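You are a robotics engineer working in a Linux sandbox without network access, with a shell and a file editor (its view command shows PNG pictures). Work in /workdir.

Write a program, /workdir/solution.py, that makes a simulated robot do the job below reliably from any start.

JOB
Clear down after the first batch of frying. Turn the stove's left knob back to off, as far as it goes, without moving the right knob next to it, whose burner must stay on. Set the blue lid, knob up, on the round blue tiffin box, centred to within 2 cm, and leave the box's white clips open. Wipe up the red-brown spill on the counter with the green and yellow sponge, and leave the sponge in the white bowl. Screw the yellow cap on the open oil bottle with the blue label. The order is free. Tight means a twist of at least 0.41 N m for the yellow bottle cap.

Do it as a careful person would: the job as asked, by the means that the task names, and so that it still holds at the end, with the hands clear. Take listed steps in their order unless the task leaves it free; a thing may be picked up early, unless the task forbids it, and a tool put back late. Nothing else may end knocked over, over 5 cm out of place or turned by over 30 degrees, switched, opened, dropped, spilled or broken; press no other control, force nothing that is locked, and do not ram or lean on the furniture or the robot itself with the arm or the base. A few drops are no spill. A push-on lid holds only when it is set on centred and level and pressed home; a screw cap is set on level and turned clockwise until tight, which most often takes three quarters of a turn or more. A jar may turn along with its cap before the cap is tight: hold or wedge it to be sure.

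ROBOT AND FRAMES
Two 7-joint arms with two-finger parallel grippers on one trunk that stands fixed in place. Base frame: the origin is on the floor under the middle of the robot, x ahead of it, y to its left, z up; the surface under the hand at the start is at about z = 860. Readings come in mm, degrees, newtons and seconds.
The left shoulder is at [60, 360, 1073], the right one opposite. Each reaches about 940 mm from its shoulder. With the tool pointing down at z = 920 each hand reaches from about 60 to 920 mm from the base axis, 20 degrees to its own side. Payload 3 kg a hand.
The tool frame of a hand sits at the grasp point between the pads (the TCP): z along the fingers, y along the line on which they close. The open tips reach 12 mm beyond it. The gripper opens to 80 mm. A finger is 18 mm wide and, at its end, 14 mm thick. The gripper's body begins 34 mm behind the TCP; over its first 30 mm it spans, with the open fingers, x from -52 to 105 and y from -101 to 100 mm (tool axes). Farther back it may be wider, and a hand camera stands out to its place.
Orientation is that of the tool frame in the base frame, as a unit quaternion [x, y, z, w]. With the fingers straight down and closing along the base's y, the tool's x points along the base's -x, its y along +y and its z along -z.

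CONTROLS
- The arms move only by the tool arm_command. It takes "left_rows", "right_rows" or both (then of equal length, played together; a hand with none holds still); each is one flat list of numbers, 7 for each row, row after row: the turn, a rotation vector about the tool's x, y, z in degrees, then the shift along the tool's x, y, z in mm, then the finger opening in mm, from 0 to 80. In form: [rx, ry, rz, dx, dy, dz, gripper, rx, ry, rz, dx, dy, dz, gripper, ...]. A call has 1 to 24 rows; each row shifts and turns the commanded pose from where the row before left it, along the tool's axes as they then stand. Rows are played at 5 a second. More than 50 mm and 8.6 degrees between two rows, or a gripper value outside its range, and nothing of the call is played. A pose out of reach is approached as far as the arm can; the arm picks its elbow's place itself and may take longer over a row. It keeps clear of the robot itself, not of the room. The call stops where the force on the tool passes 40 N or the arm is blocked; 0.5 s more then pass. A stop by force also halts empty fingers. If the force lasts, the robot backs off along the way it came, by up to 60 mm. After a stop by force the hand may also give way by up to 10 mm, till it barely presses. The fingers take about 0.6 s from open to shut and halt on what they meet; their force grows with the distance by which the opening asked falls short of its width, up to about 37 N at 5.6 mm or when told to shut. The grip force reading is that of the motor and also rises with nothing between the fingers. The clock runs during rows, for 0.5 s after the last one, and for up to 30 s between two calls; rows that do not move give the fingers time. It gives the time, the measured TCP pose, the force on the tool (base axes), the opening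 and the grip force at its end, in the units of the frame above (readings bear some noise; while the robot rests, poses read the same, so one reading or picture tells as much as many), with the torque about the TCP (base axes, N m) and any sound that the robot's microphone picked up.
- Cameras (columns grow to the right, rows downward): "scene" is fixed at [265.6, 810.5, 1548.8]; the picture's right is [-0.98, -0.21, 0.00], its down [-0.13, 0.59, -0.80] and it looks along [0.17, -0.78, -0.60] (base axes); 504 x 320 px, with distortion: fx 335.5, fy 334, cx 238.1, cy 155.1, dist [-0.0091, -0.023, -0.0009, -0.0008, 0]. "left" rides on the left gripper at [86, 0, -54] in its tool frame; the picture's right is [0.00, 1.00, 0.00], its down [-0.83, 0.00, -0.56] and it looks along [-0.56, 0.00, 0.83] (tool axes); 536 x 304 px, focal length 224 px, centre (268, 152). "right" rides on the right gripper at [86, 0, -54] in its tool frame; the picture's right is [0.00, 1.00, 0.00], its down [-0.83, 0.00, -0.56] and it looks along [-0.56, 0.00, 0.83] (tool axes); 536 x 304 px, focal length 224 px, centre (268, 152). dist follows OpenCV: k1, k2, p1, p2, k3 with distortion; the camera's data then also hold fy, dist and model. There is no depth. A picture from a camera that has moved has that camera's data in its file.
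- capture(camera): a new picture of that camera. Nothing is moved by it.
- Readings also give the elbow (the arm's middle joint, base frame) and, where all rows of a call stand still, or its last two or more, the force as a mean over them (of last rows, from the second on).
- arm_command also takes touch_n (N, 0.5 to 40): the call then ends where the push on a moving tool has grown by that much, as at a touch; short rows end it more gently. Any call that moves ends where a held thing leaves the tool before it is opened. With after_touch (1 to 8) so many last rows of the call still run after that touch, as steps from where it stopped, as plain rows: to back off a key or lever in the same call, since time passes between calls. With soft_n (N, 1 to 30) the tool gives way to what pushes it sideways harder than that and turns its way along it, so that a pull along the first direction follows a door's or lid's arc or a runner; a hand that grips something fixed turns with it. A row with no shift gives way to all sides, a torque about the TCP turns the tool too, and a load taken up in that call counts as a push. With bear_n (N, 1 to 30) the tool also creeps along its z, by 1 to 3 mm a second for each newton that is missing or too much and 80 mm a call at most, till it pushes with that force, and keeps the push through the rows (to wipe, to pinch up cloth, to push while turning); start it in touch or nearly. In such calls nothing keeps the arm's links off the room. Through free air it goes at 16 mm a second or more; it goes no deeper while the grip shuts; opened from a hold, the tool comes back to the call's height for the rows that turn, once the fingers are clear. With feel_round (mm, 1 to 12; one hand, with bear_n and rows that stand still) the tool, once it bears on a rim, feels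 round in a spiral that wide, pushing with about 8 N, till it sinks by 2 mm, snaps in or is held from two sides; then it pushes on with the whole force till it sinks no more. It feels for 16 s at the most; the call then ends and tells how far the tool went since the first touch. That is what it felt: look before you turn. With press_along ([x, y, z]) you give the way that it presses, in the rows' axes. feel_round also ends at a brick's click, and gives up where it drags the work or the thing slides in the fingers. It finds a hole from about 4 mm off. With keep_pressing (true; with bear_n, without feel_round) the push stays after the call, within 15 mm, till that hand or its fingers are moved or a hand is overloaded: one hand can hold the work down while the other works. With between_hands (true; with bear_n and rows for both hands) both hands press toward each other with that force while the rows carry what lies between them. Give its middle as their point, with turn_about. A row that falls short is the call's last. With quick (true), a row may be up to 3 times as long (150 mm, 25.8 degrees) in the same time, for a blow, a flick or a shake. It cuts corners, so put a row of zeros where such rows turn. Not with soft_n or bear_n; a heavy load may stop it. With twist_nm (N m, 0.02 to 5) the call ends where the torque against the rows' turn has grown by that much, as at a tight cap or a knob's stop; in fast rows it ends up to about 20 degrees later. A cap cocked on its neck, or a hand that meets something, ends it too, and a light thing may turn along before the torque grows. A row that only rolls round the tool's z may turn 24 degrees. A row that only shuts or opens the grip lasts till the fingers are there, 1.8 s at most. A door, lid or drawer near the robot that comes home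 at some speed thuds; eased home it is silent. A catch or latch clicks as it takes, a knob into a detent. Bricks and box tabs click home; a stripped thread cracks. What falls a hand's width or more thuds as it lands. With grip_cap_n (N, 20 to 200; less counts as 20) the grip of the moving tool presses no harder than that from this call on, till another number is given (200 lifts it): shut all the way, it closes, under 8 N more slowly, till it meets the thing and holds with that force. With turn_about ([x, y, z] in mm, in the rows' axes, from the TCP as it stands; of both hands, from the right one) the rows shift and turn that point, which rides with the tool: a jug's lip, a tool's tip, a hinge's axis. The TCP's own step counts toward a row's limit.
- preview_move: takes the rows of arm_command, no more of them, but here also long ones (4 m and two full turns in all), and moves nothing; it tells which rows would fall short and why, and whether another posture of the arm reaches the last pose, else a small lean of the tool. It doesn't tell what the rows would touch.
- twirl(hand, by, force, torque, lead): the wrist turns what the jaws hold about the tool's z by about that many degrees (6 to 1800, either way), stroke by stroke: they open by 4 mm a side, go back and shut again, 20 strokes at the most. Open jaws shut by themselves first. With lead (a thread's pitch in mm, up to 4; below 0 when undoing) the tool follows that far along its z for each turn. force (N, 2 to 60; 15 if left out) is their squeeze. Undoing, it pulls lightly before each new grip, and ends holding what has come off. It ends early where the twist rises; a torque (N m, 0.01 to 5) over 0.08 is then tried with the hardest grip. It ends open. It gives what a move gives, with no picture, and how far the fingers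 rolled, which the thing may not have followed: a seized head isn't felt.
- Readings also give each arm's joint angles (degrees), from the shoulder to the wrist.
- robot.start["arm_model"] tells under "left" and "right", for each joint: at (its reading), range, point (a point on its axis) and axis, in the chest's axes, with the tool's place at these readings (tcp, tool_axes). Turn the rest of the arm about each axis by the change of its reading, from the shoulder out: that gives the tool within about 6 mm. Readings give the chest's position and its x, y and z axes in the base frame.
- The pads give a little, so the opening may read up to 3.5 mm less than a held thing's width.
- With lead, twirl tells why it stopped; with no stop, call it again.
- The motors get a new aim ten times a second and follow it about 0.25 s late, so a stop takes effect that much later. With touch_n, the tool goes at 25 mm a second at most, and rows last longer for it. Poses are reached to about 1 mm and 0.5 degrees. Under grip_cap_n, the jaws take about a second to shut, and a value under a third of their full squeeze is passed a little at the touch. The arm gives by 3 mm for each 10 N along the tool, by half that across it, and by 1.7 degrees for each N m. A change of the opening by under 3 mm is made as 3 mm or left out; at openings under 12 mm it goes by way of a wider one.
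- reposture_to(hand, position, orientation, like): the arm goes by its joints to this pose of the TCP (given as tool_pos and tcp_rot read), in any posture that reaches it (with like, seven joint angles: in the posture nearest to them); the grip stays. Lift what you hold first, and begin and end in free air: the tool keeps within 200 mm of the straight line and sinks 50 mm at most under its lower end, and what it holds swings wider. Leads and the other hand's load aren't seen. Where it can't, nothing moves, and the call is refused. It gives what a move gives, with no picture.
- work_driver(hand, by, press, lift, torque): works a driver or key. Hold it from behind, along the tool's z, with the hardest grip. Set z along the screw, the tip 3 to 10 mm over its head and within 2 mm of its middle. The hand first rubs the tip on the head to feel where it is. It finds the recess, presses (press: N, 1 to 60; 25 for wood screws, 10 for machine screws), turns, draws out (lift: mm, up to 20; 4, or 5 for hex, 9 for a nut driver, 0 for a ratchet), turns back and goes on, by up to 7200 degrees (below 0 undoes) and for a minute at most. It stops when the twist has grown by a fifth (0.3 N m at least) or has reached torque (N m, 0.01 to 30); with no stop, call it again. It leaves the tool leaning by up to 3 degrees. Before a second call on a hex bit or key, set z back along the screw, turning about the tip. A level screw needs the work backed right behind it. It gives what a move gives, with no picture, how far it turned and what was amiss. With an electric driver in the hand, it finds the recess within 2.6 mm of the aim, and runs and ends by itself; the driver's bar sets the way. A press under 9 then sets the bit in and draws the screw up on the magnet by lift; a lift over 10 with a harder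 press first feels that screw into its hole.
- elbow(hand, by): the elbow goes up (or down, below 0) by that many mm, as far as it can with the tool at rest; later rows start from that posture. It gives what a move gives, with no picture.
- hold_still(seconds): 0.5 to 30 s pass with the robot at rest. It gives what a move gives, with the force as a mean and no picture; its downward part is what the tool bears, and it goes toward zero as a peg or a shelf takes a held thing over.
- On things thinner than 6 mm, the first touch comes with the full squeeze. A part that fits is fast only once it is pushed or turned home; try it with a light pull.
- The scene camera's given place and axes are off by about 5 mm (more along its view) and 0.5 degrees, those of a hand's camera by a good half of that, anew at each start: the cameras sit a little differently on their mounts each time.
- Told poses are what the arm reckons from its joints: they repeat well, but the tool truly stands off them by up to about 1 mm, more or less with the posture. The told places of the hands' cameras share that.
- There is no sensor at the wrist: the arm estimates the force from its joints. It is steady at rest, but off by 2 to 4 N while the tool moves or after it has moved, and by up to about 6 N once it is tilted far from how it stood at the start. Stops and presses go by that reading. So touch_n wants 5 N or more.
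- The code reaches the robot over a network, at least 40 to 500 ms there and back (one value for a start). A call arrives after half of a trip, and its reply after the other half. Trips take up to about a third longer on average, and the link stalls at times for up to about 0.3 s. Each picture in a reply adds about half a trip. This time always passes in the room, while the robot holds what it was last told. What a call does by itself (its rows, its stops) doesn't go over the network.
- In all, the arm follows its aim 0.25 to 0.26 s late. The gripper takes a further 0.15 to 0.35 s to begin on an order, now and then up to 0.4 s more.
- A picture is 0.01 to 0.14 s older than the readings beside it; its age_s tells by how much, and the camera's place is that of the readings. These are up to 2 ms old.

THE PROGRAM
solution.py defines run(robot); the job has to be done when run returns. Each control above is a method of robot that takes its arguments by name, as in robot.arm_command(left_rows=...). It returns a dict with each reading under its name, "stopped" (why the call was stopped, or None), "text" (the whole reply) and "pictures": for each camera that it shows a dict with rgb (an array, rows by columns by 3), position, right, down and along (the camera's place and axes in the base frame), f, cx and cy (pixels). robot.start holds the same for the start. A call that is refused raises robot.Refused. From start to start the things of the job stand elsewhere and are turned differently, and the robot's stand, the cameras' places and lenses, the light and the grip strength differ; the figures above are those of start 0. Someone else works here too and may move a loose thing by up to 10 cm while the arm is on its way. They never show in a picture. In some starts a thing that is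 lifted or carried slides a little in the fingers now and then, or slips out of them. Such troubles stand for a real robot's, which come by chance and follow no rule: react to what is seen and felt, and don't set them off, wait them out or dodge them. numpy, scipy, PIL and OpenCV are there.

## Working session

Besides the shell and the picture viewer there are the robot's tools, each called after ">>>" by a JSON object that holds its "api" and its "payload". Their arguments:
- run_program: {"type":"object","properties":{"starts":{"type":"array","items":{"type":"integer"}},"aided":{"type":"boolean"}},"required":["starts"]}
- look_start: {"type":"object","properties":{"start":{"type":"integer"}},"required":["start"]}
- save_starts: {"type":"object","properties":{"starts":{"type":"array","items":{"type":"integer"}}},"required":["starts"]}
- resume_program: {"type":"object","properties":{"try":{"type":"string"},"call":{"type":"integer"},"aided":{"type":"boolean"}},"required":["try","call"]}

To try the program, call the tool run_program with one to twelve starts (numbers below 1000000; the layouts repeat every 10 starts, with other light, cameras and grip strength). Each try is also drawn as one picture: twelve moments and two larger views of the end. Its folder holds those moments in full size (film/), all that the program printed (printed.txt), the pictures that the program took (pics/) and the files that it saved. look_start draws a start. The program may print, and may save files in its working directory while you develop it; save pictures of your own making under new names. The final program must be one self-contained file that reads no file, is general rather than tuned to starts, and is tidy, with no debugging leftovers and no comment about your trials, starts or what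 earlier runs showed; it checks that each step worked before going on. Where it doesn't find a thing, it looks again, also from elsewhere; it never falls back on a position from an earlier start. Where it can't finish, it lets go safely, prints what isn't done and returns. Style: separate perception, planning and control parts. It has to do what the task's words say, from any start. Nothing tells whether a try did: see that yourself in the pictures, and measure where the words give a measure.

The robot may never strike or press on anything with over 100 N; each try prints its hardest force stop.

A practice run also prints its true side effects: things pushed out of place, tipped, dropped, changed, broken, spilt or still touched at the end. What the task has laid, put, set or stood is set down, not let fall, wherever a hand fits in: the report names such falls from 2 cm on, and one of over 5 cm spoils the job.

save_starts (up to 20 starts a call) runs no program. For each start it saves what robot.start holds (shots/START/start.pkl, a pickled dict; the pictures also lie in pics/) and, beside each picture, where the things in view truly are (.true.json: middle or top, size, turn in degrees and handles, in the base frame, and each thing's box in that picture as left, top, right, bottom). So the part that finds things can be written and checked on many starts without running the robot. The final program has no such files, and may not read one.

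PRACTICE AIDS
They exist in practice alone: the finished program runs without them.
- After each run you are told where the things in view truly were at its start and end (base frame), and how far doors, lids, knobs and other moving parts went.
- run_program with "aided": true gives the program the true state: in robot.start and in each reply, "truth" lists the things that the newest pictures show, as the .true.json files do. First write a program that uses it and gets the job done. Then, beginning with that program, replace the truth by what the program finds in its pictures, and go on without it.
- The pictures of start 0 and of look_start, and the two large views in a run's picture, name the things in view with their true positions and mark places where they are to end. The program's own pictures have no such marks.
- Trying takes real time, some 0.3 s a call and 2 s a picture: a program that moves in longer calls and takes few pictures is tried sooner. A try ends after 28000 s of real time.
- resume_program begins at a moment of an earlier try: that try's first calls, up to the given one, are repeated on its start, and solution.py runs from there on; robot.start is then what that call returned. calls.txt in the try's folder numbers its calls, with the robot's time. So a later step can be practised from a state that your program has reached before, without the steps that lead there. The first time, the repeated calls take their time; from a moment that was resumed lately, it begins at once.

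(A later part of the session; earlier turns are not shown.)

```bash
cd /workdir; wc -l src/*.py; ls runs | tail -20; cat src/35_planner.py
```

```text
   17 src/00_head.py
   52 src/10_geometry.py
   73 src/15_things.py
   87 src/20_view.py
  173 src/22_fit.py
  108 src/24_counter.py
   68 src/26_stove.py
  126 src/30_model.py
  304 src/35_planner.py
  147 src/40_control.py
  226 src/50_job.py
  244 src/60_steps.py
 1625 total
023_start8
023_start9
024_start100
024_start101
024_start102
024_start103
024_start104
024_start105
024_start106
024_start107
024_start109
024_start8
025_start100
026_start100
027_start100
027_start110
027_start114
027_start116
027_start126
027_start4
# ======================================================================================
# Planning: poses for each part of the job
# ======================================================================================

Plan = namedtuple("Plan", "poses joints merit")
Load = namedtuple("Load", "name offset points")
Grip = namedtuple("Grip", "height wide shut least_gap leans")

CRUISE = 265.0            # Height of the TCP over the counter at which a hand clears everything.
HOVER, NEAR = 80.0, 32.0  # How far before a grasp the last two looks are taken.
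LEAST_CLEARANCE, FAIR_MERIT, AMPLE_CLEARANCE = 5.0, 9.0, 28.0
CLUTTER_HEIGHT, CLUTTER_FRINGE = 100.0, 45.0
LID_SEAT, CAP_SEAT, NECK_TOP, SPONGE_SEAT = 81.0, 193.0, 202.5, 19.0
GRIPS = {"lid": Grip(32.0, 60.0, 0.0, 22.0, (0, 10, -10, 20, -20, 28, -28)),
         "cap": Grip(14.5, 56.0, 0.0, 27.0, (0, 12, -12, 25, -25, 38, -38)),
         "sponge": Grip(24.0, 80.0, 32.0, 25.0, (0, 12, -12, 25, -25, 38, -38))}
SPONGE_SOLE = np.array([46.0, 26.0])  # Half the length and width of the sponge while the fingers pinch its waist.
LAPS = np.array([size * np.clip(1.3 * heading(a), -1, 1) for size in (10, 20, 20) for a in range(0, 360, 45)] + [(0, 0)])


class Scene:
    """What is known of the room."""

    def __init__(self, counter):
        self.counter = counter
        self.things = {}
        self.done_with = set()
        self.ground = np.empty((0, 2))
        self.spill, self.rubbed = None, False
        self.knob = None
        self.bare_room = self.clutter_room = WORKSPACE.room(np.zeros(WORKSPACE.xy.shape[:2], bool))

    def note(self, thing):
        self.things[thing.name] = thing
        self.ground = np.vstack([self.ground, bulk(thing)[::5, :2]])

    def put_away(self, name):
        self.things.pop(name, None)
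        self.done_with.add(name)

    def levels(self, name):
        """The heights at which a thing may stand."""
        return [self.counter] + [self.counter + LID_SEAT] * (name == "lid")

    def allows(self, thing):
        """The lid is either on the box or beside it; the box's own blue wall can pass for a lid inside it."""
        if thing.name != "lid" or "box" not in self.things:
            return True
        return (distance(thing.p[:2], self.things["box"].p[:2]) < 90) == (thing.p[2] > self.counter + LID_SEAT / 2)


def held_as(thing, pose):
    return Load(thing.name, (thing.p - pose.p) @ pose.R, (bulk(thing) - pose.p) @ pose.R)


def slid(load, by):
    """The load after it has slid up between the fingers."""
    return Load(load.name, load.offset - by * Z, load.points - by * Z)


def load_pose(load, p, R):
    """The pose of the hand that brings the foot of its load to p."""
    return Pose(p - R @ load.offset, R)


def nearest(arms, p):
    return min(arms, key=lambda arm: distance(arm.model.shoulder, p))


def yawed(R, steps=10):
    return [turn(Z, yaw) @ R for yaw in range(0, 360, steps)]


def thickest(stains):
    """A sample of the stains round the place where they lie thickest."""
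    stains = stains[::1 + len(stains) // 150]
    near = cdist(stains, stains) < 55
    return stains[near[near.sum(1).argmax()]]


def dabbing(stains, spots, R):
    """Some of the spots for the sponge, such that each stain gets well under it. Also gives the share of the stains
    that stick out from under the first dab, and the share that all of them miss."""
    inside = (SPONGE_SOLE - np.abs((stains - spots[:, None]) @ R[:2, :2])).min(-1)
    soaked, left, dabs = np.clip(inside / 22, 0, 1), np.ones(len(stains)), []
    while not dabs or len(dabs) < 6 and (soaked * left).max() > 0.25:
        best = (soaked @ left ** 2).argmax()
        dabs.append(best)
        left = left * (1 - soaked[best])
    return spots[dabs], (inside[dabs[0]] < 4).mean(), left.mean()


def rubbing(middle, spots, R):
    """The spots that come nearest to the laps round the middle."""
    return spots[cdist(middle + LAPS @ R[:2, :2].T, spots).argmin(1)]


def knob_pose(knob, R, gap, ahead, right, up):
    """The pose that brings the front edge of the right fingertip to that place, counted from the bar's front."""
    return Pose(knob + (ahead - BAR_STANDOFF, -right, up) - R @ (-9, -7 - gap / 2, 12), R)


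class Planner:
    def __init__(self, scene):
        self.scene = scene

    def overhead(self, pose, extra=0.0):
        return Pose(at(pose.p, max(pose.p[2], self.scene.counter + CRUISE + extra)), pose.R)

    def clearance(self, balls, ignore=()):
        """Least distance between a set of balls, or each of several sets, and the things of the job."""
        return np.min([np.full(balls.shape[:-2], np.inf)]
                      + [post_clearance(balls, *post) for thing in self.scene.things.values()
                         if thing.name not in ignore for post in posts_of(thing)], axis=0)

    def clutter_clearance(self, balls):
        """Like clearance, for other things, of which neither the edge nor the height is known well."""
        beside = WORKSPACE.lookup(self.scene.clutter_room, balls) - CLUTTER_FRINGE
        return float((np.maximum(beside, balls[:, 2] - self.scene.counter - CLUTTER_HEIGHT) - balls[:, 3]).min())

    def merit(self, body, fingers, ignore, other_arm=None):
        everything = np.vstack([body, fingers])
        clear = min(self.clearance(everything, ignore), 2 * ((body[:, 2] - body[:, 3]).min() - self.scene.counter))
        if other_arm is not None:
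            clear = min(clear, (cdist(body[:, :3], other_arm[:, :3]) - body[:, 3:] - other_arm[:, 3]).min())
        if clear < LEAST_CLEARANCE:
            return -np.inf
        return min(clear, AMPLE_CLEARANCE) + 0.3 * min(self.clutter_clearance(everything) - 10, 0)

    def choose(self, arm, options, ignore=(), gap=80.0, swivels=(0, -15, 15, -30, 30, -50, 50)):
        """The best plan among options (penalty, poses): within reach, clear of things, and easy on the wrist."""
        fingers, other_arm, ranked, best = finger_balls(gap), arm.other.parked, [], None
        for penalty, poses in options:
            hands, tips = (np.vstack([placed(balls, pose) for pose in poses]) for balls in (HAND_BODY, fingers))
            ranked.append((self.merit(hands, tips, ignore) - penalty, penalty, poses, hands, tips))
        ranked.sort(key=lambda entry: -entry[0])
        for bound, penalty, poses, hands, tips in ranked:
            for rank, swivel in enumerate(swivels):
                if bound - rank <= (best.merit if best else -np.inf):
                    break
                joints = arm.model.trace(poses, swivel)
                if joints is None:
                    continue
                strain = max(abs(q[6] - arm.model.limits[6].mean()) for q in joints) - 100
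                merit = self.merit(np.vstack([hands, *map(arm.model.links, joints)]), tips, ignore, other_arm) \
                    - penalty - rank - 0.15 * max(strain, 0)
                if merit > (best.merit if best else -np.inf):
                    best = Plan(poses, joints, merit)
        return best

    def choose_loaded(self, arm, options, ignore=(), gap=None):
        """Like choose, for a hand that carries something and so keeps its elbow much as it is."""
        options = [(penalty + Rotation.from_matrix(arm.pose.R.T @ poses[0].R).magnitude(), poses)
                   for penalty, poses in options]
        return self.choose(arm, options, ignore, gap or GRIPS[arm.load.name].wide, arm.joints[2] * np.array([1, 0.5, 0]))

    def reach(self, arm, pose):
        return self.choose(arm, [(0, [pose])])

    def lookout(self, arm, x=370.0, outward=310.0, height=430.0, yaw=0.0):
        """A pose from which the hand's camera overlooks the counter. The first one is the arm's resting place."""
        side = np.sign(arm.model.shoulder[1])
        return self.reach(arm, Pose(np.array([x, side * outward, self.scene.counter + height]), facing(yaw, -12)))

    def views_round(self, arm, thing):
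        """Poses that show a thing from several sides, slants and heights."""
        sights = [(yaw, 0, CRUISE - 10) for yaw in (0, 270, 180, 90)] + [(0, 25, 290), (180, 25, 290), (0, -25, 290), (0, 0, 400)]
        poses = [backed(Pose(thing.p, facing(yaw, pitch)), back) for yaw, pitch, back in sights]
        return sorted(filter(None, (self.reach(arm, pose) for pose in poses)), key=lambda plan: -plan.joints[0][6])

    def view_over(self, arm, thing):
        """A pose from which the camera looks down on a thing."""
        return self.choose(arm, [(abs(yaw) / 30 + abs(pitch + 10), [Pose(thing.p + CRUISE * Z, facing(yaw, pitch))])
                                 for yaw in range(-60, 61, 30) for pitch in (-10, 0, 10)])

    def carry(self, arm, pose, joints):
        """The way to a pose for a hand with a load, as low as the things on the counter allow."""
        start, load = arm.pose, specks(arm.load.points[::2])
        count = 2 + int(max(distance(start.p[:2], pose.p[:2]) / 25, np.abs(joints - arm.joints).max() / 7))
        postures = [arm.joints + t * (joints - arm.joints) for t in np.linspace(0, 1, count)]
        reached = [arm.model.forward(q)[0] for q in postures]
        axes = [start.R] + [r.R for r in reached[1:-1]] + [pose.R]
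        for z in np.arange(min(start.p[2], pose.p[2]), self.scene.counter + CRUISE + 60, 20):
            way = [Pose(at(p, z), R) for p, R in zip(np.linspace(start.p, pose.p, count), axes)]
            balls = np.vstack([np.vstack([placed(np.vstack([HAND_BODY, load]), step),
                                          arm.model.links(q) + np.r_[step.p - r.p, 0]])
                               for step, q, r in zip(way, postures, reached)])
            if min(self.clearance(balls), self.clutter_clearance(balls) + 20) > 20:
                break
        return way + [pose]

    def stand_by(self, arm):
        """Where a hand with a load is out of the other's way."""
        place = np.array([400.0, 330.0 * np.sign(arm.model.shoulder[1]), self.scene.counter + CRUISE + 40])
        return self.choose_loaded(arm, [(0, [Pose(place, R)]) for R in yawed(arm.pose.R)])

    def grasp(self, arm, thing, upright):
        """From above: overhead, hovering, near and round the thing."""
        grip = GRIPS[thing.name]
        yaws = (thing.yaw, thing.yaw + 180) if thing.name == "sponge" else range(0, 360, 10)
        options = []
        for yaw, pitch in itertools.product(yaws, (0,) if upright else grip.leans):
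            R = facing(yaw, pitch)
            pose = backed(Pose(thing.p + (grip.height - 4 + 0.08 * abs(pitch)) * Z, R), 4)
            hover = backed(pose, HOVER)
            options.append((0.5 * abs(pitch) + abs(wrap(yaw)) / 90, [self.overhead(hover), hover, backed(pose, NEAR), pose]))
        return self.choose(arm, options, (thing.name,), grip.wide)

    def helper(self, arm, thing, upright):
        """The arm that had better set a thing on a freer spot before this one grasps it; None if there is no need."""
        direct = self.grasp(arm, thing, upright)
        if direct and direct.merit > FAIR_MERIT:
            return None
        ways = [(direct.merit + 6, None)] if direct else []
        ways += [(plan.merit, helper) for helper in (arm, arm.other) if (plan := self.grasp(helper, thing, False))]
        return max(ways, key=lambda way: way[0], default=(0, None))[1]

    def put(self, arm, foot, ignore=(), hover=40.0):
        """To set the load down at foot, from above."""
        poses = [load_pose(arm.load, foot, R) for R in yawed(arm.pose.R)]
        return self.choose_loaded(arm, [(0, [shifted(pose, hover * Z), pose]) for pose in poses], ignore)

    def put_in_bowl(self, arm, bowl):
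        """Like put, but the hand may lean to reach, and its body stays over the rim."""
        options = []
        for R, lean in itertools.product(yawed(arm.pose.R), (0, 10, -10, 20, -20, 28, -28)):
            pose = load_pose(arm.load, bowl.p + SPONGE_SEAT * Z, R @ turn(Y, lean))
            body = placed(HAND_BODY, pose)
            pose = shifted(pose, max(0, bowl.p[2] + height_of("bowl") + 6 - (body[:, 2] - body[:, 3]).min()) * Z)
            options.append((0.3 * abs(lean), [shifted(pose, 95 * Z), pose]))
        return self.choose_loaded(arm, options, ("bowl",))

    def put_aside(self, arm, taker):
        """To set the load on a bare spot among the things of the job, where the taker can grasp it upright."""
        scene, name, best = self.scene, arm.load.name, None
        radius = radius_of(name)
        ground = cv2.convexHull(scene.ground.astype(np.float32))
        spots = [at(xy, scene.counter) for xy in WORKSPACE.xy[::7, ::7][scene.bare_room[::7, ::7] > radius + 12]
                 if cv2.pointPolygonTest(ground, tuple(xy), True) > radius]
        spots = [spot for spot in spots if self.clearance(np.array([[*spot, radius]])) > 25
                 and self.clearance(np.array([[*(spot + 60 * Z), 60]])) > 25]
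        for spot in sorted(spots, key=lambda spot: distance(spot[:2], arm.pose.p[:2]))[:60]:
            plan = self.put(arm, spot)
            again = plan and self.grasp(taker, Thing(name, spot, bearing(plan.poses[-1].R[:, 0])), True)
            if again and (not best or min(plan.merit, again.merit) > best.merit):
                best = plan._replace(merit=min(plan.merit, again.merit))
                if best.merit > AMPLE_CLEARANCE - 9:
                    break
        return best

    def wipe(self, arm, stains):
        """Over the stains, on each dab and along the laps; an empty hand is tried as if it held the sponge.

        The hand keeps clear of things, while the soft sponge may just brush them."""
        stains, level = thickest(stains), Pose(GRIPS["sponge"].height * Z, facing())
        load = arm.load or held_as(Thing("sponge", np.zeros(3), 0.0), level)
        middle, hand = at(stains.mean(0), self.scene.counter), np.vstack([HAND_BODY, finger_balls(40)])
        grid = Chart((-55, -55), (56, 56), 5.0).xy.reshape(-1, 2)
        grid = grid[np.argsort(np.linalg.norm(grid, axis=1))]
        shifts = np.pad(grid, ((0, 0), (0, 2)))[:, None]
        options = []
        for R in yawed(level.R, 15):
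            pose = load_pose(load, middle, R)
            room, sponge_room = (self.clearance(placed(balls, pose) + shifts, ("sponge",))
                                 for balls in (hand, specks(load.points[::2])))
            to_dab, to_rub = grid[(room > 8) & (sponge_room > -2)], grid[(room > 13) & (sponge_room > -2)]
            if len(to_rub):
                dabs, sticking_out, missed = dabbing(stains - middle[:2], to_dab, R)
                poses = [shifted(pose, at(spot, 0)) for spot in (*dabs, *rubbing(dabs.mean(0), to_rub, R))]
                if missed < 0.8:
                    options.append((50 * sticking_out + 80 * missed, [shifted(poses[0], 45 * Z), *poses]))
        if arm.load:
            return self.choose_loaded(arm, options, gap=40)
        return self.choose(arm, options, ("sponge",), 40, (0,))

    def wiper(self, arms, stains):
        """The arm that gets at the stains best, with the least setting aside of the sponge; None if neither does."""
        sponge, bowl = self.scene.things["sponge"], self.scene.things["bowl"]
        worth = {arm: plan.merit - 8 * (bool(self.helper(arm, sponge, True)) + (arm is not nearest(arms, bowl.p)))
                 for arm in arms if (plan := self.wipe(arm, stains))}
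        return max(worth, key=worth.get, default=None)

    def hold_bottle(self, arm, bottle):
        """From the arm's own side, nearly level and with the camera on top."""
        inward = -90 * np.sign(arm.model.shoulder[1])
        options = []
        for off in range(-45, 46, 5):
            pose = backed(Pose(bottle.p + 103 * Z, facing(inward + off, 85, 180)), 6)
            before = backed(pose, 100)
            options.append((abs(off) / 15, [self.overhead(before, 60), before, backed(pose, 58), pose]))
        return self.choose(arm, options, ("bottle",))

    def knob(self, arm, knob):
        """Overhead, before the panel, and at the ends of the finger's way round the bar; and the opening for it."""
        plans = []
        for gap in (80, 55, 35):
            options = []
            for yaw, pitch in itertools.product((0, -4, 5, 10), (42, 46, 38)):
                R = facing(yaw, pitch)
                before = knob_pose(knob, R, gap, -95, 10, 60)
                way = [knob_pose(knob, R, gap, *place) for place in ((-14, 0, 0), (4, -14, 10), (4, 16, -3))]
                options.append((abs(yaw) / 2 + abs(pitch - 42) + (80 - gap) / 15, [self.overhead(before, -20), before, *way]))
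            plans.append((self.choose(arm, options, gap=gap, swivels=(-15, -5, -25, 5, 20)), gap))
        return max(plans, key=lambda entry: entry[0].merit if entry[0] else -np.inf)
```

```bash
cd /workdir; cat src/00_head.py src/10_geometry.py src/15_things.py
```

```text
"""Clear down after frying: stove knob off, spill wiped, cap screwed on, lid on the tiffin box.

Parts: geometry, perception (pictures -> places), planning (places -> poses that are clear),
control (poses -> robot calls) and the job itself. Units are mm, degrees and newtons.
"""
import contextlib
import itertools
import re
from collections import namedtuple

import cv2
import numpy as np
from scipy import ndimage
from scipy.optimize import least_squares
from scipy.spatial.distance import cdist
from scipy.spatial.transform import Rotation

# ======================================================================================
# Geometry
# ======================================================================================

X, Y, Z = np.eye(3)
HANDS = ("left", "right")
Pose = namedtuple("Pose", "p R")


def unit(v):
    v = np.asarray(v, float)
    return v / np.linalg.norm(v)


def turn(axis, degrees):
    return Rotation.from_rotvec(unit(axis) * np.radians(degrees)).as_matrix()


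def heading(degrees):
    return np.array([np.cos(np.radians(degrees)), np.sin(np.radians(degrees))])


def bearing(v):
    return float(np.degrees(np.arctan2(v[1], v[0])))


def wrap(degrees, period=360.0):
    return (degrees + period / 2) % period - period / 2


def distance(a, b):
    return float(np.linalg.norm(np.subtract(a, b)))


def at(xy, z):
    return np.array([xy[0], xy[1], z], float)


def facing(yaw=0.0, pitch=0.0, roll=0.0):
    """Tool axes: fingers down with the camera toward the robot, then rolled about the
    fingers, pitched forward and yawed."""
    return turn(Z, yaw) @ turn(Y, -pitch) @ np.diag([-1.0, 1.0, -1.0]) @ turn(Z, roll)


def shifted(pose, by):
    return Pose(pose.p + by, pose.R)


def backed(pose, by):
    return Pose(pose.p - by * pose.R[:, 2], pose.R)


# ======================================================================================
# The things of the job: their shapes, with heights counted from where they stand
# ======================================================================================

Thing = namedtuple("Thing", "name p yaw")
Shape = namedtuple("Shape", "colour points fill posts")
Post = namedtuple("Post", "radius height out toward", defaults=(0.0, 0.0))


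def rings(*profile):
    """Points on level circles, each given by its radius and height."""
    return np.array([[*(r * heading(a)), h] for r, h in profile for a in range(0, 360, 6)])


def box_points(xs, ys, zs, spacing=14.0):
    """Points on the faces of a box."""
    axes = [np.linspace(a, b, 2 + int((b - a) / spacing)) for a, b in (xs, ys, zs)]
    grid = np.stack(np.meshgrid(*axes, indexing="ij"), -1)
    skin = np.ones(grid.shape[:3], bool)
    skin[1:-1, 1:-1, 1:-1] = False
    return grid[skin]


def slab(length, width, height, corner):
    """Points of a block with rounded upright edges."""
    inner = np.array([length / 2 - corner, width / 2 - corner])
    return np.array([[*(inner * np.sign(heading(a)) + corner * heading(a)), h]
                     for h in (0, height) for a in np.arange(7.5, 360, 15)])


# The points span the coloured part, of which at least the share "fill" shows that colour.
# The posts are upright cylinders that together enclose the whole thing, the box's open clips included.
SHAPES = {
    "box": Shape("blue", rings((68.2, 2), (70.7, 85.3)), 0.05,
                 [Post(70, 86)] + [Post(27, 56, 90, toward) for toward in (0, 120, 240)]),
    "lid": Shape("blue", rings((61, 10.8)), 0.8, [Post(70, 19), Post(15, 38)]),
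    "bottle": Shape("blue", rings((36.4, 7.3), (36.4, 115.6)), 0.7,
                    [Post(36, 135), Post(32, 156), Post(26, 172), Post(17, 207)]),
    "cap": Shape("yellow", rings((16.6, 1), (16.6, 16.4)), 0.75, [Post(17, 17)]),
    "sponge": Shape("sponge", slab(92, 64, 32, 6), 0.75, [Post(37, 32, out) for out in (-22, 0, 22)]),
    "bowl": Shape("white", rings((30, 0), (56, 25), (67, 46), (74.4, 68.2)), 0.88, [Post(75, 68)]),
}


def height_of(name):
    return max(post.height for post in SHAPES[name].posts)


def radius_of(name):
    return max(post.out + post.radius for post in SHAPES[name].posts)


def set_out(points, thing):
    return points @ turn(Z, thing.yaw).T + thing.p


def posts_of(thing):
    """The place, radius and top of each post."""
    return [(thing.p[:2] + post.out * heading(thing.yaw + post.toward), post.radius, thing.p[2] + post.height)
            for post in SHAPES[thing.name].posts]


def hulls(thing):
    """Convex sets of points that together enclose the thing."""
    if thing.name == "sponge":
        return [set_out(box_points((-46, 46), (-32, 32), (0, 32)), thing)]
    return [rings((radius, thing.p[2]), (radius, top))[::2] + at(xy, 0) for xy, radius, top in posts_of(thing)]


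def bulk(thing):
    return np.vstack(hulls(thing))
```

```bash
cd /workdir; cat src/60_steps.py
```

```text
# ======================================================================================
# The job: its steps
# ======================================================================================

CAP_TORQUE, CAP_LEAD = 0.65, 3.5
WIPING_FORCE = 6.0
ONE_DROP, FEW_DROPS = 20, 70  # In cells of the map of stains.
ATTEMPTS = 7


def find_knob(worker, arm):
    """Looks along the back of the counter for the stove's panel. Gives the views that show it."""
    scene, views = worker.scene, []
    for x, y in ((690, 200), (690, 40), (620, -100), (740, 120), (600, 330)):
        plan = worker.planner.reach(arm, Pose(np.array([x, y, scene.counter + CRUISE]), facing(0, 25)))
        if plan:
            worker.go(arm, plan)
            views.append(arm.view())
            scene.knob = find_left_knob(views[-3:], scene.counter) if len(views) > 1 else None
            if scene.knob is not None:
                return views[-3:]
    raise Trouble("the stove's knobs are not to be seen")


def sweep_bar(arm, knob, R, angle):
    """Feels for the front of the bar, then gets a fingertip behind its upper end and pushes that over and down.
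    Tells whether the knob came up against its stop."""
    def place(ahead, right, up):
        return knob_pose(knob, R, arm.opening, ahead, right, up)

    arm.settle(place(-14, 0, 0), step=12)
    if not arm.touch(place(10, 0, 0), 0.6):
        return False
    front = arm.pose.p[0] - place(0, 0, 0).p[0]
    behind_bar = 17.5 * heading(175 - angle)
    arm.move(place(front - 5, 0, 0), step=5)
    arm.settle(place(front - 5, *behind_bar), step=8)
    stopped = False
    if not (arm.touch(place(front + 3.5, *behind_bar), 2, force=10) or arm.touch(place(front + 3.5, 15, 10), 2.5, force=18)):
        end = place(front + 3.5, 15, -12)
        stopped = arm.touch(end, 1.0, force=14) or distance(arm.pose.p, end.p) > 4
    arm.play([shifted(arm.aim, 7 * Z), shifted(arm.aim, 11 * Z - 18 * X)], 4)
    return stopped


def turn_knob_off(worker):
    scene, arm = worker.scene, worker.arms[0]
    worker.survey()
    views = find_knob(worker, arm)
    plan, gap = worker.planner.knob(arm, scene.knob)
    worker.go(arm, plan)
    arm.grip(gap)
    before = plan.poses[1]
    arm.move(before, step=25)
    arm.way_out, at_stop = before, False
    for attempt in range(4):
        view = arm.view()
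        knob = find_left_knob([views[0], views[-1], view, view], scene.counter, scene.knob)
        if knob is None:
            raise Trouble("the knobs do not show from close by")
        scene.knob = knob
        angle = bar_angle(view, knob)
        if at_stop and abs(angle - BAR_AT_OFF) < 7:
            return
        if attempt < 3:
            at_stop = sweep_bar(arm, knob, before.R, angle)
            arm.move(before, step=15)
    raise Trouble("the knob's bar does not point to off")


def rub(arm, dabs, laps, lowest):
    """Dabs, so that the liquid is soaked up rather than pushed about, then rubs round.
    The sponge creeps up in the fingers as it is pressed on, so they are kept from going under lowest."""
    def press(poses):
        bearing_down = {"bear_n": WIPING_FORCE} if arm.pose.p[2] > lowest + 1.5 else {}
        arm.play([Pose(at(pose.p, max(arm.aim.p[2], lowest)), pose.R) for pose in poses], 12, **bearing_down)

    level = dabs[0].p[2]
    for dab in dabs:
        arm.move(Pose(at(arm.aim.p, level + 8), dab.R), shifted(dab, 8 * Z), step=12)
        if arm.touch(shifted(dab, -2 * Z), 2.5, force=10) and arm.pose.p[2] > level + 4:
            raise Trouble("the sponge met something above the counter")
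        press([dab] * 8)
    for first in range(0, len(laps), 9):
        press(laps[first:first + 9])
    arm.load = slid(arm.load, max(level - 3 - arm.pose.p[2], 0))
    arm.move(shifted(laps[-1], 45 * Z), step=15)


def wipe_spill(worker):
    scene, planner = worker.scene, worker.planner

    def stains_in(views):
        return find_stains(views, scene.spill, scene.counter, scene.things.values())

    if not scene.rubbed:
        scene.spill = worker.search(lambda views: find_spill(views, scene.counter, scene.things.values()), "spill")
    stains = worker.search(stains_in, "spill")
    if not scene.rubbed and len(stains) <= FEW_DROPS:
        stains = np.array([scene.spill + size * heading(a) for size in (15, 30) for a in range(0, 360, 6)])
    worker.locate("sponge")
    worker.locate("bowl")
    arm = len(stains) > ONE_DROP and planner.wiper(worker.arms, stains)
    lowest = scene.counter + 15
    for _ in range(5):
        if not arm or len(stains) <= ONE_DROP:
            break
        worker.fetch(arm, "sponge")
        worker.recognise([arm.other.view()])
        plan = planner.wipe(arm, stains)
        if plan is None or plan.poses[-1].p[2] < lowest + 4:
            break
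        worker.go(arm, plan)
        scene.rubbed = True
        rub(arm, plan.poses[1:-len(LAPS)], plan.poses[-len(LAPS):], lowest)
        above, views = planner.overhead(load_pose(arm.load, at(scene.spill, scene.counter), arm.aim.R), 15), []
        for ahead in (25, -70):
            arm.move(Pose(at(arm.aim.p, above.p[2]), above.R), shifted(above, ahead * above.R[:, 0]))
            views.append(arm.view())
        stains = stains_in(views)
        if stains is None:
            stains = worker.search(stains_in, "spill")
    if len(stains) > FEW_DROPS:
        raise Trouble("stains are left on the counter")


def stow_sponge(worker):
    scene, planner = worker.scene, worker.planner
    views = [] if any(arm.load for arm in worker.arms) else worker.survey()
    arm = nearest(worker.arms, worker.locate("bowl").p)
    if not views or not lies_in_bowl(views[worker.arms.index(arm)], scene.things["bowl"]):
        worker.fetch(arm, "sponge")
        pose = worker.bring(arm, "bowl", lambda bowl: planner.put_in_bowl(arm, bowl))
        arm.move(shifted(pose, 25 * Z), step=15)
        if arm.touch(pose, 2.5) and arm.pose.p[2] > pose.p[2] + 14:
            raise Trouble("the sponge met something above its place in the bowl")
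        worker.let_go(arm)
        del scene.things["sponge"]
        arm.move(shifted(arm.aim, 80 * Z))
        if not lies_in_bowl(arm.view(), scene.things["bowl"]):
            raise Trouble("the sponge is not in the bowl")
    scene.put_away("sponge")


def seat_cap(worker, arm, bottle):
    """Sets the held cap on the neck, feeling round for it if it lands on the rim."""
    across, along = arm.other.pose.R.T[1:] * (1, 1, 0)
    for aside in (0 * along, 4.5 * along, -4.5 * along, 4.5 * across, -4.5 * across):
        worker.check_load(arm)
        seated = load_pose(arm.load, bottle.p + CAP_SEAT * Z + aside, arm.aim.R)
        arm.settle(shifted(seated, 22 * Z), step=10)
        if arm.touch(shifted(seated, -8 * Z), 1.0):
            if arm.pose.p[2] > seated.p[2] + 4.5:
                arm.stay(4, bear_n=10, feel_round=6)
            if arm.pose.p[2] < seated.p[2] + 4.5:
                return
        arm.move(Pose(at(arm.aim.p, seated.p[2] + 40), arm.aim.R), step=8)
    raise Trouble("the cap does not go onto the neck")


def screw_cap_on(worker):
    scene, planner = worker.scene, worker.planner
    worker.survey()
    holder, arm = worker.arms
    if planner.hold_bottle(holder, worker.locate("bottle")) is None:
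        holder, arm = arm, holder
    worker.fetch(arm, "cap")
    worker.rest(arm)
    holder.opening = 80
    pose = worker.approach(holder, "bottle", lambda bottle: planner.hold_bottle(holder, bottle))
    if pose is None:
        raise Trouble("there is no clear way to hold the bottle")
    bottle = scene.things["bottle"]
    holder.move(pose, step=8)
    holder.grip(0)
    if not 50 < holder.gap < 76:
        raise Trouble("the fingers closed without the bottle")
    holder.park()
    worker.go(arm, planner.put(arm, bottle.p + NECK_TOP * Z, ("bottle",), hover=40))
    seat_cap(worker, arm, bottle)
    cap = arm.pose.p + arm.pose.R @ arm.load.offset
    arm.release(48)
    arm.settle(Pose(cap + GRIPS["cap"].height * Z, arm.aim.R), step=3)
    total, tight = 0.0, False
    for _ in range(3):
        rolled, tight = arm.twirl(720, CAP_LEAD, CAP_TORQUE)
        total += rolled
        if tight:
            break
    arm.grip(60)
    arm.move(shifted(arm.aim, 60 * Z), step=15)
    holder.grip(80)
    if not tight or total < 180:
        raise Trouble("the cap did not screw down")
    scene.put_away("cap")


def close_box(worker):
    scene, planner = worker.scene, worker.planner
    worker.survey()
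    arm = nearest(worker.arms, worker.locate("box").p)
    # The lid hides the box from the hand that carries it, so the box is measured first.
    worker.go(arm, planner.view_over(arm, scene.things["box"]))
    worker.look(arm, "box")
    seat = scene.things["box"].p + LID_SEAT * Z
    worker.fetch(arm, "lid", upright=False)
    worker.go(arm, planner.put(arm, seat, ("box",), hover=110))
    worker.recognise([arm.other.view()])
    if distance(scene.things["box"].p[:2], seat[:2]) > 12:
        raise Trouble("the box has been moved")
    worker.check_load(arm)
    high = worker.lower(arm, load_pose(arm.load, seat, arm.aim.R))
    if high is None or high > 9:
        raise Trouble("the lid does not meet the box where it should")
    worker.let_go(arm)
    arm.move(shifted(arm.aim, 50 * Z))
    seen = worker.look(arm, "lid")
    if not seen or distance(seen.thing.p, seat) > 9:
        raise Trouble("the lid does not sit in the middle of the box")


STEPS = [("calibrate the hand cameras", Worker.calibrate_cameras),
         ("turn the left knob off", turn_knob_off),
         ("wipe up the spill", wipe_spill),
         ("leave the sponge in the bowl", stow_sponge),
         ("screw the cap on the oil bottle", screw_cap_on),
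         ("set the lid on the box", close_box)]


def run(robot):
    worker = Worker(robot)
    for what, step in STEPS:
        for _ in range(ATTEMPTS):
            try:
                step(worker)
            except Trouble as trouble:
                print(f"Trying to {what}: {trouble}.")
                worker.make_safe()
            else:
                print(f"Done: {what}.")
                break
        else:
            print(f"NOT DONE: {what}.")
    worker.make_safe()
```

```bash
cd /workdir; cat src/20_view.py src/22_fit.py src/24_counter.py
```

```text
# ======================================================================================
# Perception: one picture
# ======================================================================================

def colour_mask(rgb, colour):
    hue, saturation, value = cv2.split(cv2.cvtColor(rgb.astype(np.float32) / 255, cv2.COLOR_RGB2HSV))
    chroma = saturation * value
    dark = np.percentile(value, 25)

    def hued(low, high, least_saturation, least_chroma):
        return (wrap(hue - (low + high) / 2) ** 2 < ((high - low) / 2) ** 2) \
            & (saturation > least_saturation) & (chroma > least_chroma)

    if colour == "blue":
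        return hued(190, 232, 0.52, 0.10) | hued(190, 232, 0.3, 0.2)
    if colour == "yellow":
        return hued(34, 62, 0.4, 0.11)
    if colour == "sponge":
        return hued(34, 66, 0.35, 0.10) | hued(104, 170, 0.25, 0.045)
    if colour == "brown":
        return hued(6, 26, 0.33, 0.09)
    if colour == "white":
        return (saturation < 0.24) & (value > min(2.4 * dark, 0.42))
    bare = (value < 2.4 * dark) & ((saturation < 0.3) | hued(200, 240, 0, 0) & (saturation < 0.52))
    # Glare fades into the dark counter without an edge.
    smooth, count = ndimage.label(ndimage.gaussian_gradient_magnitude(np.log(value + 0.1), 1.2) < 0.045)
    mostly_bare = np.r_[False, ndimage.mean(bare, smooth, range(1, count + 1)) > 0.6]
    return bare | mostly_bare[smooth] & (saturation < 0.3)


def remounted(camera, mount):
    """The camera's true pose: the told one, shifted and turned (degrees) in its own axes."""
    return Pose(camera.p + camera.R @ mount[:3], camera.R @ Rotation.from_rotvec(mount[3:], degrees=True).as_matrix())


def sample(image, pixels):
    return ndimage.map_coordinates(image, [pixels[..., 1], pixels[..., 0]], order=1, cval=0.0)


class View:
    """A picture with its camera. The covers are convex sets of points that hide what lies behind them."""

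    def __init__(self, picture, mount, covers=()):
        self.rgb = np.asarray(picture["rgb"], np.uint8)
        self.focal = np.array([picture["f"], picture.get("fy", picture["f"])])
        self.middle = np.array([picture["cx"], picture["cy"]]) - 0.5
        if picture.get("dist") is not None:
            lens = np.vstack([np.c_[np.diag(self.focal), self.middle], Z])
            self.rgb = cv2.undistort(self.rgb, lens, np.array(picture["dist"]))
        axes = np.column_stack([picture[k] for k in ("right", "down", "along")])
        self.told = Pose(np.array(picture["position"], float), Rotation.from_matrix(axes).as_matrix())
        self.camera = remounted(self.told, mount)
        self.masks = {}
        hidden = np.zeros(self.rgb.shape[:2], bool)
        for cover in covers:
            hidden |= self.silhouette(cover)
        self.open = ndimage.binary_erosion(~hidden, iterations=3).astype(np.float32)

    def project(self, points, camera=None):
        camera = camera or self.camera
        local = (points - camera.p) @ camera.R
        return self.middle + self.focal * local[..., :2] / np.maximum(local[..., 2:], 5.0)

    def on_level(self, pixel, z):
        """The point of that height that the pixel shows; None if its ray does not go down to it."""
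        ray = self.camera.R @ np.r_[(pixel - self.middle) / self.focal, 1.0]
        return self.camera.p + ray * (z - self.camera.p[2]) / ray[2] if ray[2] < -0.15 else None

    def silhouette(self, points):
        image = np.zeros(self.rgb.shape[:2], np.uint8)
        hull = cv2.convexHull(np.clip(self.project(points), -4000, 4000).round().astype(np.int32))
        return cv2.fillConvexPoly(image, hull, 1) > 0

    def mask(self, colour):
        """How much each pixel is of that colour, from 0 to 1."""
        if colour not in self.masks:
            mask = colour_mask(cv2.GaussianBlur(self.rgb, (0, 0), 0.6), colour).astype(np.float32)
            mask = cv2.morphologyEx(mask, cv2.MORPH_CLOSE, np.ones((3, 3)))
            self.masks[colour] = cv2.GaussianBlur(mask, (0, 0), 0.7)
        return self.masks[colour]

    def read(self, image, points):
        """The image's values where the points show, and whether they do show."""
        pixels = self.project(points)
        return sample(image, pixels), sample(self.open, pixels) > 0.99


# ======================================================================================
# Perception: things, found by laying their outlines on the edges of their colours
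# ======================================================================================

Edges = namedtuple("Edges", "points pixels normals shown")
Sighting = namedtuple("Sighting", "thing support view edges")
OUTLINE_POINTS = 96
MOUNT_SPREAD = np.array([1.0, 1.0, 2.5, 0.12, 0.12, 0.12])


def outline(view, thing):
    """Points of the thing, in its own axes, evenly spread round the edge of its coloured part."""
    points = SHAPES[thing.name].points
    if thing.name == "bottle":
        toward = view.camera.p[:2] - thing.p[:2]
        radius, (low, high) = points[0, 0], points[[0, -1], 2]
        half = np.degrees(np.arccos(min(1.0, radius / np.linalg.norm(toward))))
        arc = bearing(toward) - thing.yaw + np.linspace(-half, half, 25)
        loop = np.array([[*(radius * heading(a)), h] for h, way in ((low, arc), (high, arc[::-1])) for a in way])
    else:
        loop = points[cv2.convexHull(view.project(set_out(points, thing)).astype(np.float32), returnPoints=False)[:, 0]]
    if cv2.contourArea(view.project(set_out(loop, thing)).astype(np.float32), oriented=True) < 0:
        loop = loop[::-1]
    loop = np.vstack([loop, loop[:1]])
    length = np.r_[0, np.cumsum(np.linalg.norm(np.diff(view.project(set_out(loop, thing)), axis=0), axis=1))]
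    steps = np.linspace(0, length[-1], OUTLINE_POINTS, endpoint=False)
    return np.column_stack([np.interp(steps, length, column) for column in loop.T])


def nearest_edges(view, thing, reach):
    """For each point of the outline that shows, the nearest place within reach where the colour ends."""
    points = outline(view, thing)
    pixels = view.project(set_out(points, thing))
    along = np.roll(pixels, -1, 0) - np.roll(pixels, 1, 0)
    normals = np.c_[along[:, 1], -along[:, 0]] / (np.linalg.norm(along, axis=1)[:, None] + 1e-9)
    offsets = np.arange(-np.ceil(reach), np.ceil(reach) + 1)
    probes = pixels[:, None] + offsets[:, None] * normals[:, None]
    level, shows = sample(view.mask(SHAPES[thing.name].colour), probes) - 0.5, sample(view.open, probes) > 0.99
    ends = (level[:, :-1] > 0) & (level[:, 1:] <= 0) & shows[:, :-1] & shows[:, 1:]
    where = np.where(ends, offsets[:-1] + level[:, :-1] / np.maximum(level[:, :-1] - level[:, 1:], 1e-6), np.inf)
    where = where[np.arange(len(where)), np.abs(where).argmin(1)]
    found = np.isfinite(where)
    return Edges(points[found], pixels[found] + where[found, None] * normals[found], normals[found],
                 int((found | shows[:, len(offsets) // 2]).sum()))


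def misses(view, thing, edges, camera=None):
    """How far, in pixels, each edge lies outside the thing's outline."""
    return ((edges.pixels - view.project(set_out(edges.points, thing), camera)) * edges.normals).sum(1)


def apparent_radius(view, thing):
    return np.sqrt(cv2.contourArea(view.project(set_out(outline(view, thing), thing)).astype(np.float32)) / np.pi)


def is_filled(view, thing):
    """Whether the thing's colour fills its outline."""
    inside = np.zeros(view.open.shape, np.uint8)
    cv2.fillPoly(inside, [view.project(set_out(outline(view, thing), thing)).round().astype(np.int32)], 1)
    shape, inside = SHAPES[thing.name], inside * view.open
    return (view.mask(shape.colour) * inside).sum() > shape.fill * (inside.sum() + 1)


def fit(view, thing, any_height=False, least_shown=0.45):
    """Moves a guess until its outline lies on the edges in the picture; None if it does not fit."""
    free = np.eye(4)[[True, True, any_height, thing.name == "sponge"]]

    def moved(step):
        change = step[1:] @ free
        return Thing(thing.name, thing.p + change[:3], thing.yaw + change[3])

    def cost(step):
        bleed = 0.9 + 0.9 * np.tanh(step[0])
        return np.r_[misses(view, moved(step), edges) - bleed, 2 * step[0], 0.02 * step[1:]]

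    size = apparent_radius(view, thing)
    if not 3 < size < 400:
        return None
    for share in (0.5, 0.3, 0.15, 0.06):
        reach = max(3.5, share * size)
        edges = nearest_edges(view, thing, reach)
        if len(edges.points) < 16:
            return None
        solved = least_squares(cost, np.zeros(1 + len(free)), loss="cauchy", f_scale=reach / 3, ftol=1e-4)
        thing = moved(solved.x)
    close = (np.abs(solved.fun[:len(edges.points)]) < 1.0 + 0.03 * size).sum()
    if edges.shown < least_shown * OUTLINE_POINTS or close < 0.65 * edges.shown or not is_filled(view, thing):
        return None
    return Sighting(thing, close / OUTLINE_POINTS, view, edges)


def patches(view, colour):
    """The middle and radius of each patch of that colour, and of each round swelling in one."""
    mask = (view.mask(colour) * view.open > 0.5).astype(np.uint8)
    for left, top, width, height, area in cv2.connectedComponentsWithStats(mask)[2][1:]:
        if area > 30:
            yield np.array([left + width / 2, top + height / 2]), max(width, height) / 2
    depth = cv2.distanceTransform(mask, cv2.DIST_L2, 5)
    labels, count = ndimage.label((depth == ndimage.maximum_filter(depth, 25)) & (depth > 6))
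    for row, column in ndimage.maximum_position(depth, labels, range(1, count + 1)):
        yield np.array([column, row], float), depth[row, column]


def guesses(view, name, z):
    """Where a thing standing at that height might be."""
    shape, places = SHAPES[name], []
    for pixel, radius in patches(view, shape.colour):
        middle = view.on_level(pixel, z + shape.points[:, 2].mean())
        if middle is None or any(distance(middle, place) < 8 for place in places):
            continue
        guess = Thing(name, at(middle, z), 0.0)
        if 0.5 < radius / (apparent_radius(view, guess) + 1e-6) < 2.6:
            places.append(middle)
            yield from (guess._replace(yaw=yaw) for yaw in ((0, 45, 90, 135) if name == "sponge" else (0,)))


def is_credible(view, thing):
    """The cap stands on the bare counter, unlike a cup of spice; the bowl is evenly bright, unlike a steel dish."""
    if thing.name == "cap":
        bare, shows = view.read(view.mask("bare"), set_out(rings((radius_of("cap") + 22, 0)), thing))
        return bare[shows].sum() > 0.68 * shows.sum()
    if thing.name == "bowl":
        inside = view.silhouette(set_out(SHAPES["bowl"].points * (0.9, 0.9, 1), thing)) & (view.open > 0.5)
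        dim, bright = np.percentile(view.rgb.max(-1)[inside], (15, 85)) if inside.any() else (0, 1)
        return dim > 0.62 * bright
    return True


def find(views, name, z, expected=None, **options):
    """The sightings of a thing that stands at height z. One that is expected is sought near its place only."""
    sightings = []
    for view in views:
        for guess in itertools.chain(guesses(view, name, z), [expected] if expected else []):
            if not expected or distance(guess.p[:2], expected.p[:2]) < 220:
                sightings.append(fit(view, guess, **options))
    return [seen for seen in sightings
            if seen and (expected or seen.support > 0.55) and is_credible(seen.view, seen.thing)]


def best_of(sightings):
    return max(sightings, key=lambda sighting: sighting.support, default=None)


def clip_bearing(views, box):
    """The direction in which one of the box's three white clips stands out."""
    clip = np.array([[out, across, 46 - 0.4 * (out - 95)] for out in (84, 92, 100, 106) for across in (-9, -3, 3, 9)])
    bearings = np.arange(0, 360, 3)
    points = np.array([set_out(clip, box._replace(yaw=yaw)) for yaw in bearings])
    whiteness = np.zeros(len(bearings))
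    for view in views:
        beside = view.mask("white") * view.open * ~view.silhouette(set_out(SHAPES["box"].points, box))
        white = view.read(beside, points)[0].mean(1)
        whiteness += white - np.maximum(np.roll(white, 8), np.roll(white, -8)).clip(0, white)
    return float(bearings[ndimage.gaussian_filter1d(whiteness.reshape(3, -1).sum(0), 1.5, mode="wrap").argmax()])


def calibrate(sightings, counter):
    """A camera's error on its mount, and the counter's height, from sightings of one thing from several sides.

    The third value is the misfit in pixels, which is large if the thing was moved meanwhile."""
    first = sightings[0].thing

    def residuals(v):
        thing = first._replace(p=first.p + v[6:9])
        return [misses(s.view, thing, s.edges, remounted(s.view.told, v[:6])) - v[9] for s in sightings]

    def cost(v):
        return np.concatenate([*residuals(v), v[:6] / MOUNT_SPREAD, [(first.p[2] + v[8] - counter) / 2, v[9]]])

    v = least_squares(cost, np.zeros(10), loss="soft_l1", f_scale=2.0).x
    return v[:6], first.p[2] + v[8], max(np.median(np.abs(r)) for r in residuals(v))


# ======================================================================================
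# Perception: the counter, seen as level maps
# ======================================================================================

class Chart:
    """A level grid of cells over a part of the counter."""

    def __init__(self, low, high, cell):
        self.low, self.cell = np.array(low, float), cell
        self.xy = np.stack(np.meshgrid(*[np.arange(a, b, cell) for a, b in zip(low, high)], indexing="ij"), -1)

    def points(self, z):
        return np.dstack([self.xy, np.full(self.xy.shape[:2], z)])

    def near(self, xy, radius):
        return np.linalg.norm(self.xy - xy[:2], axis=-1) < radius

    def lookup(self, values, xy):
        return ndimage.map_coordinates(values, ((np.atleast_2d(xy)[:, :2] - self.low) / self.cell).T,
                                       order=1, mode="nearest")

    def room(self, taken):
        """Each cell's distance to the nearest taken cell."""
        return ndimage.distance_transform_edt(~taken) * self.cell if taken.any() else np.full(taken.shape, 1e3)


WORKSPACE = Chart((120, -650), (1000, 700), 3.0)
REACH = 920.0


def behind(view, things, points):
    """Which of the points lie in line with one of the things."""
    hidden = np.zeros(view.open.shape, bool)
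    for hull in itertools.chain(*map(hulls, things)):
        hidden |= view.silhouette(hull)
    return view.read(ndimage.binary_dilation(hidden, iterations=3) * 1.0, points)[0] > 0


def votes(views, colour, z, things=()):
    """For each cell at that height: how many views show it in that colour, and how many show it at all."""
    agree, show = np.zeros((2, *WORKSPACE.xy.shape[:2]))
    for view in views:
        level, shows = view.read(view.mask(colour), WORKSPACE.points(z))
        shows &= ~behind(view, things, WORKSPACE.points(z))
        agree += shows & (level > 0.5)
        show += shows
    return agree, show


def other_things(views, z, things):
    """The cells at that height that no view sees through to the bare counter, the things of the job apart."""
    bare, show = votes(views, "bare", z, things)
    taken = (bare == 0) & (show > 0)
    return ndimage.binary_opening(ndimage.binary_closing(taken, iterations=2), iterations=2)


def front_edge(views, counter):
    """How far ahead the bare counter begins."""
    bare, show = votes(views, "bare", counter)
    is_counter = bare.sum(1) > 0.7 * show.sum(1)
    return WORKSPACE.xy[np.argmax(ndimage.binary_opening(is_counter, iterations=3)), 0, 0]


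def find_spill(views, counter, things):
    """The middle of the red-brown patch that lies flat on the bare counter, within reach; None if none shows."""
    brown, show = votes(views, "brown", counter, things)
    bare = votes(views, "bare", counter, things)[0]
    flat = (brown == show) & (show > 0) & WORKSPACE.near(np.zeros(2), REACH)
    labels, count = ndimage.label(ndimage.binary_opening(flat, iterations=3))
    best, best_score = None, 0.0
    for label in range(1, count + 1):
        patch = labels == label
        away = WORKSPACE.room(patch)
        border = (away > 9) & (away < 24) & (show > 0)
        score = bare[border].sum() / (show[border].sum() + 1)
        if 700 < patch.sum() * WORKSPACE.cell ** 2 < 20000 and score > max(best_score, 0.78):
            best, best_score = WORKSPACE.xy[patch].mean(0), score
    return best


def find_stains(views, centre, counter, things):
    """The places round the centre that are redder than the counter; None if the views show too little of it."""
    chart = Chart(centre - 125, centre + 125, 1.5)
    points = chart.points(counter)
    red, shown, stained = np.zeros((3, *points.shape[:2]), bool)
    for view in views:
        rgb = cv2.GaussianBlur(view.rgb.astype(np.float32), (0, 0), 0.9)
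        redness, shows = view.read((rgb[..., 0] - rgb[..., 1]) / (rgb[..., 1] + 15), points)
        shows &= chart.near(centre, 123) & ~behind(view, things, points)
        if shows.sum() > 1000:
            red |= shows & (redness > np.median(redness[shows]) + 0.17)
            shown |= shows
    labels, count = ndimage.label(red, np.ones((3, 3)))
    for label in range(1, count + 1):
        patch = labels == label
        # Patterns and other things run on out of the region; a stain ends inside it.
        if patch.sum() > 3 and not (patch & ~chart.near(centre, 115)).any():
            stained |= patch
    return chart.xy[stained] if shown[chart.near(centre, 60)].mean() > 0.7 else None


def lies_in_bowl(view, bowl):
    """Whether a view from above shows the sponge, and shows it within the bowl's rim."""
    sponge = view.mask("sponge") * view.open
    rim, round_rim = (view.silhouette(set_out(rings((radius, height_of("bowl"))), bowl)) for radius in (75, 100))
    return sponge[rim].mean() > 0.12 and sponge[round_rim & ~rim].sum() < 0.1 * sponge[rim].sum()
```

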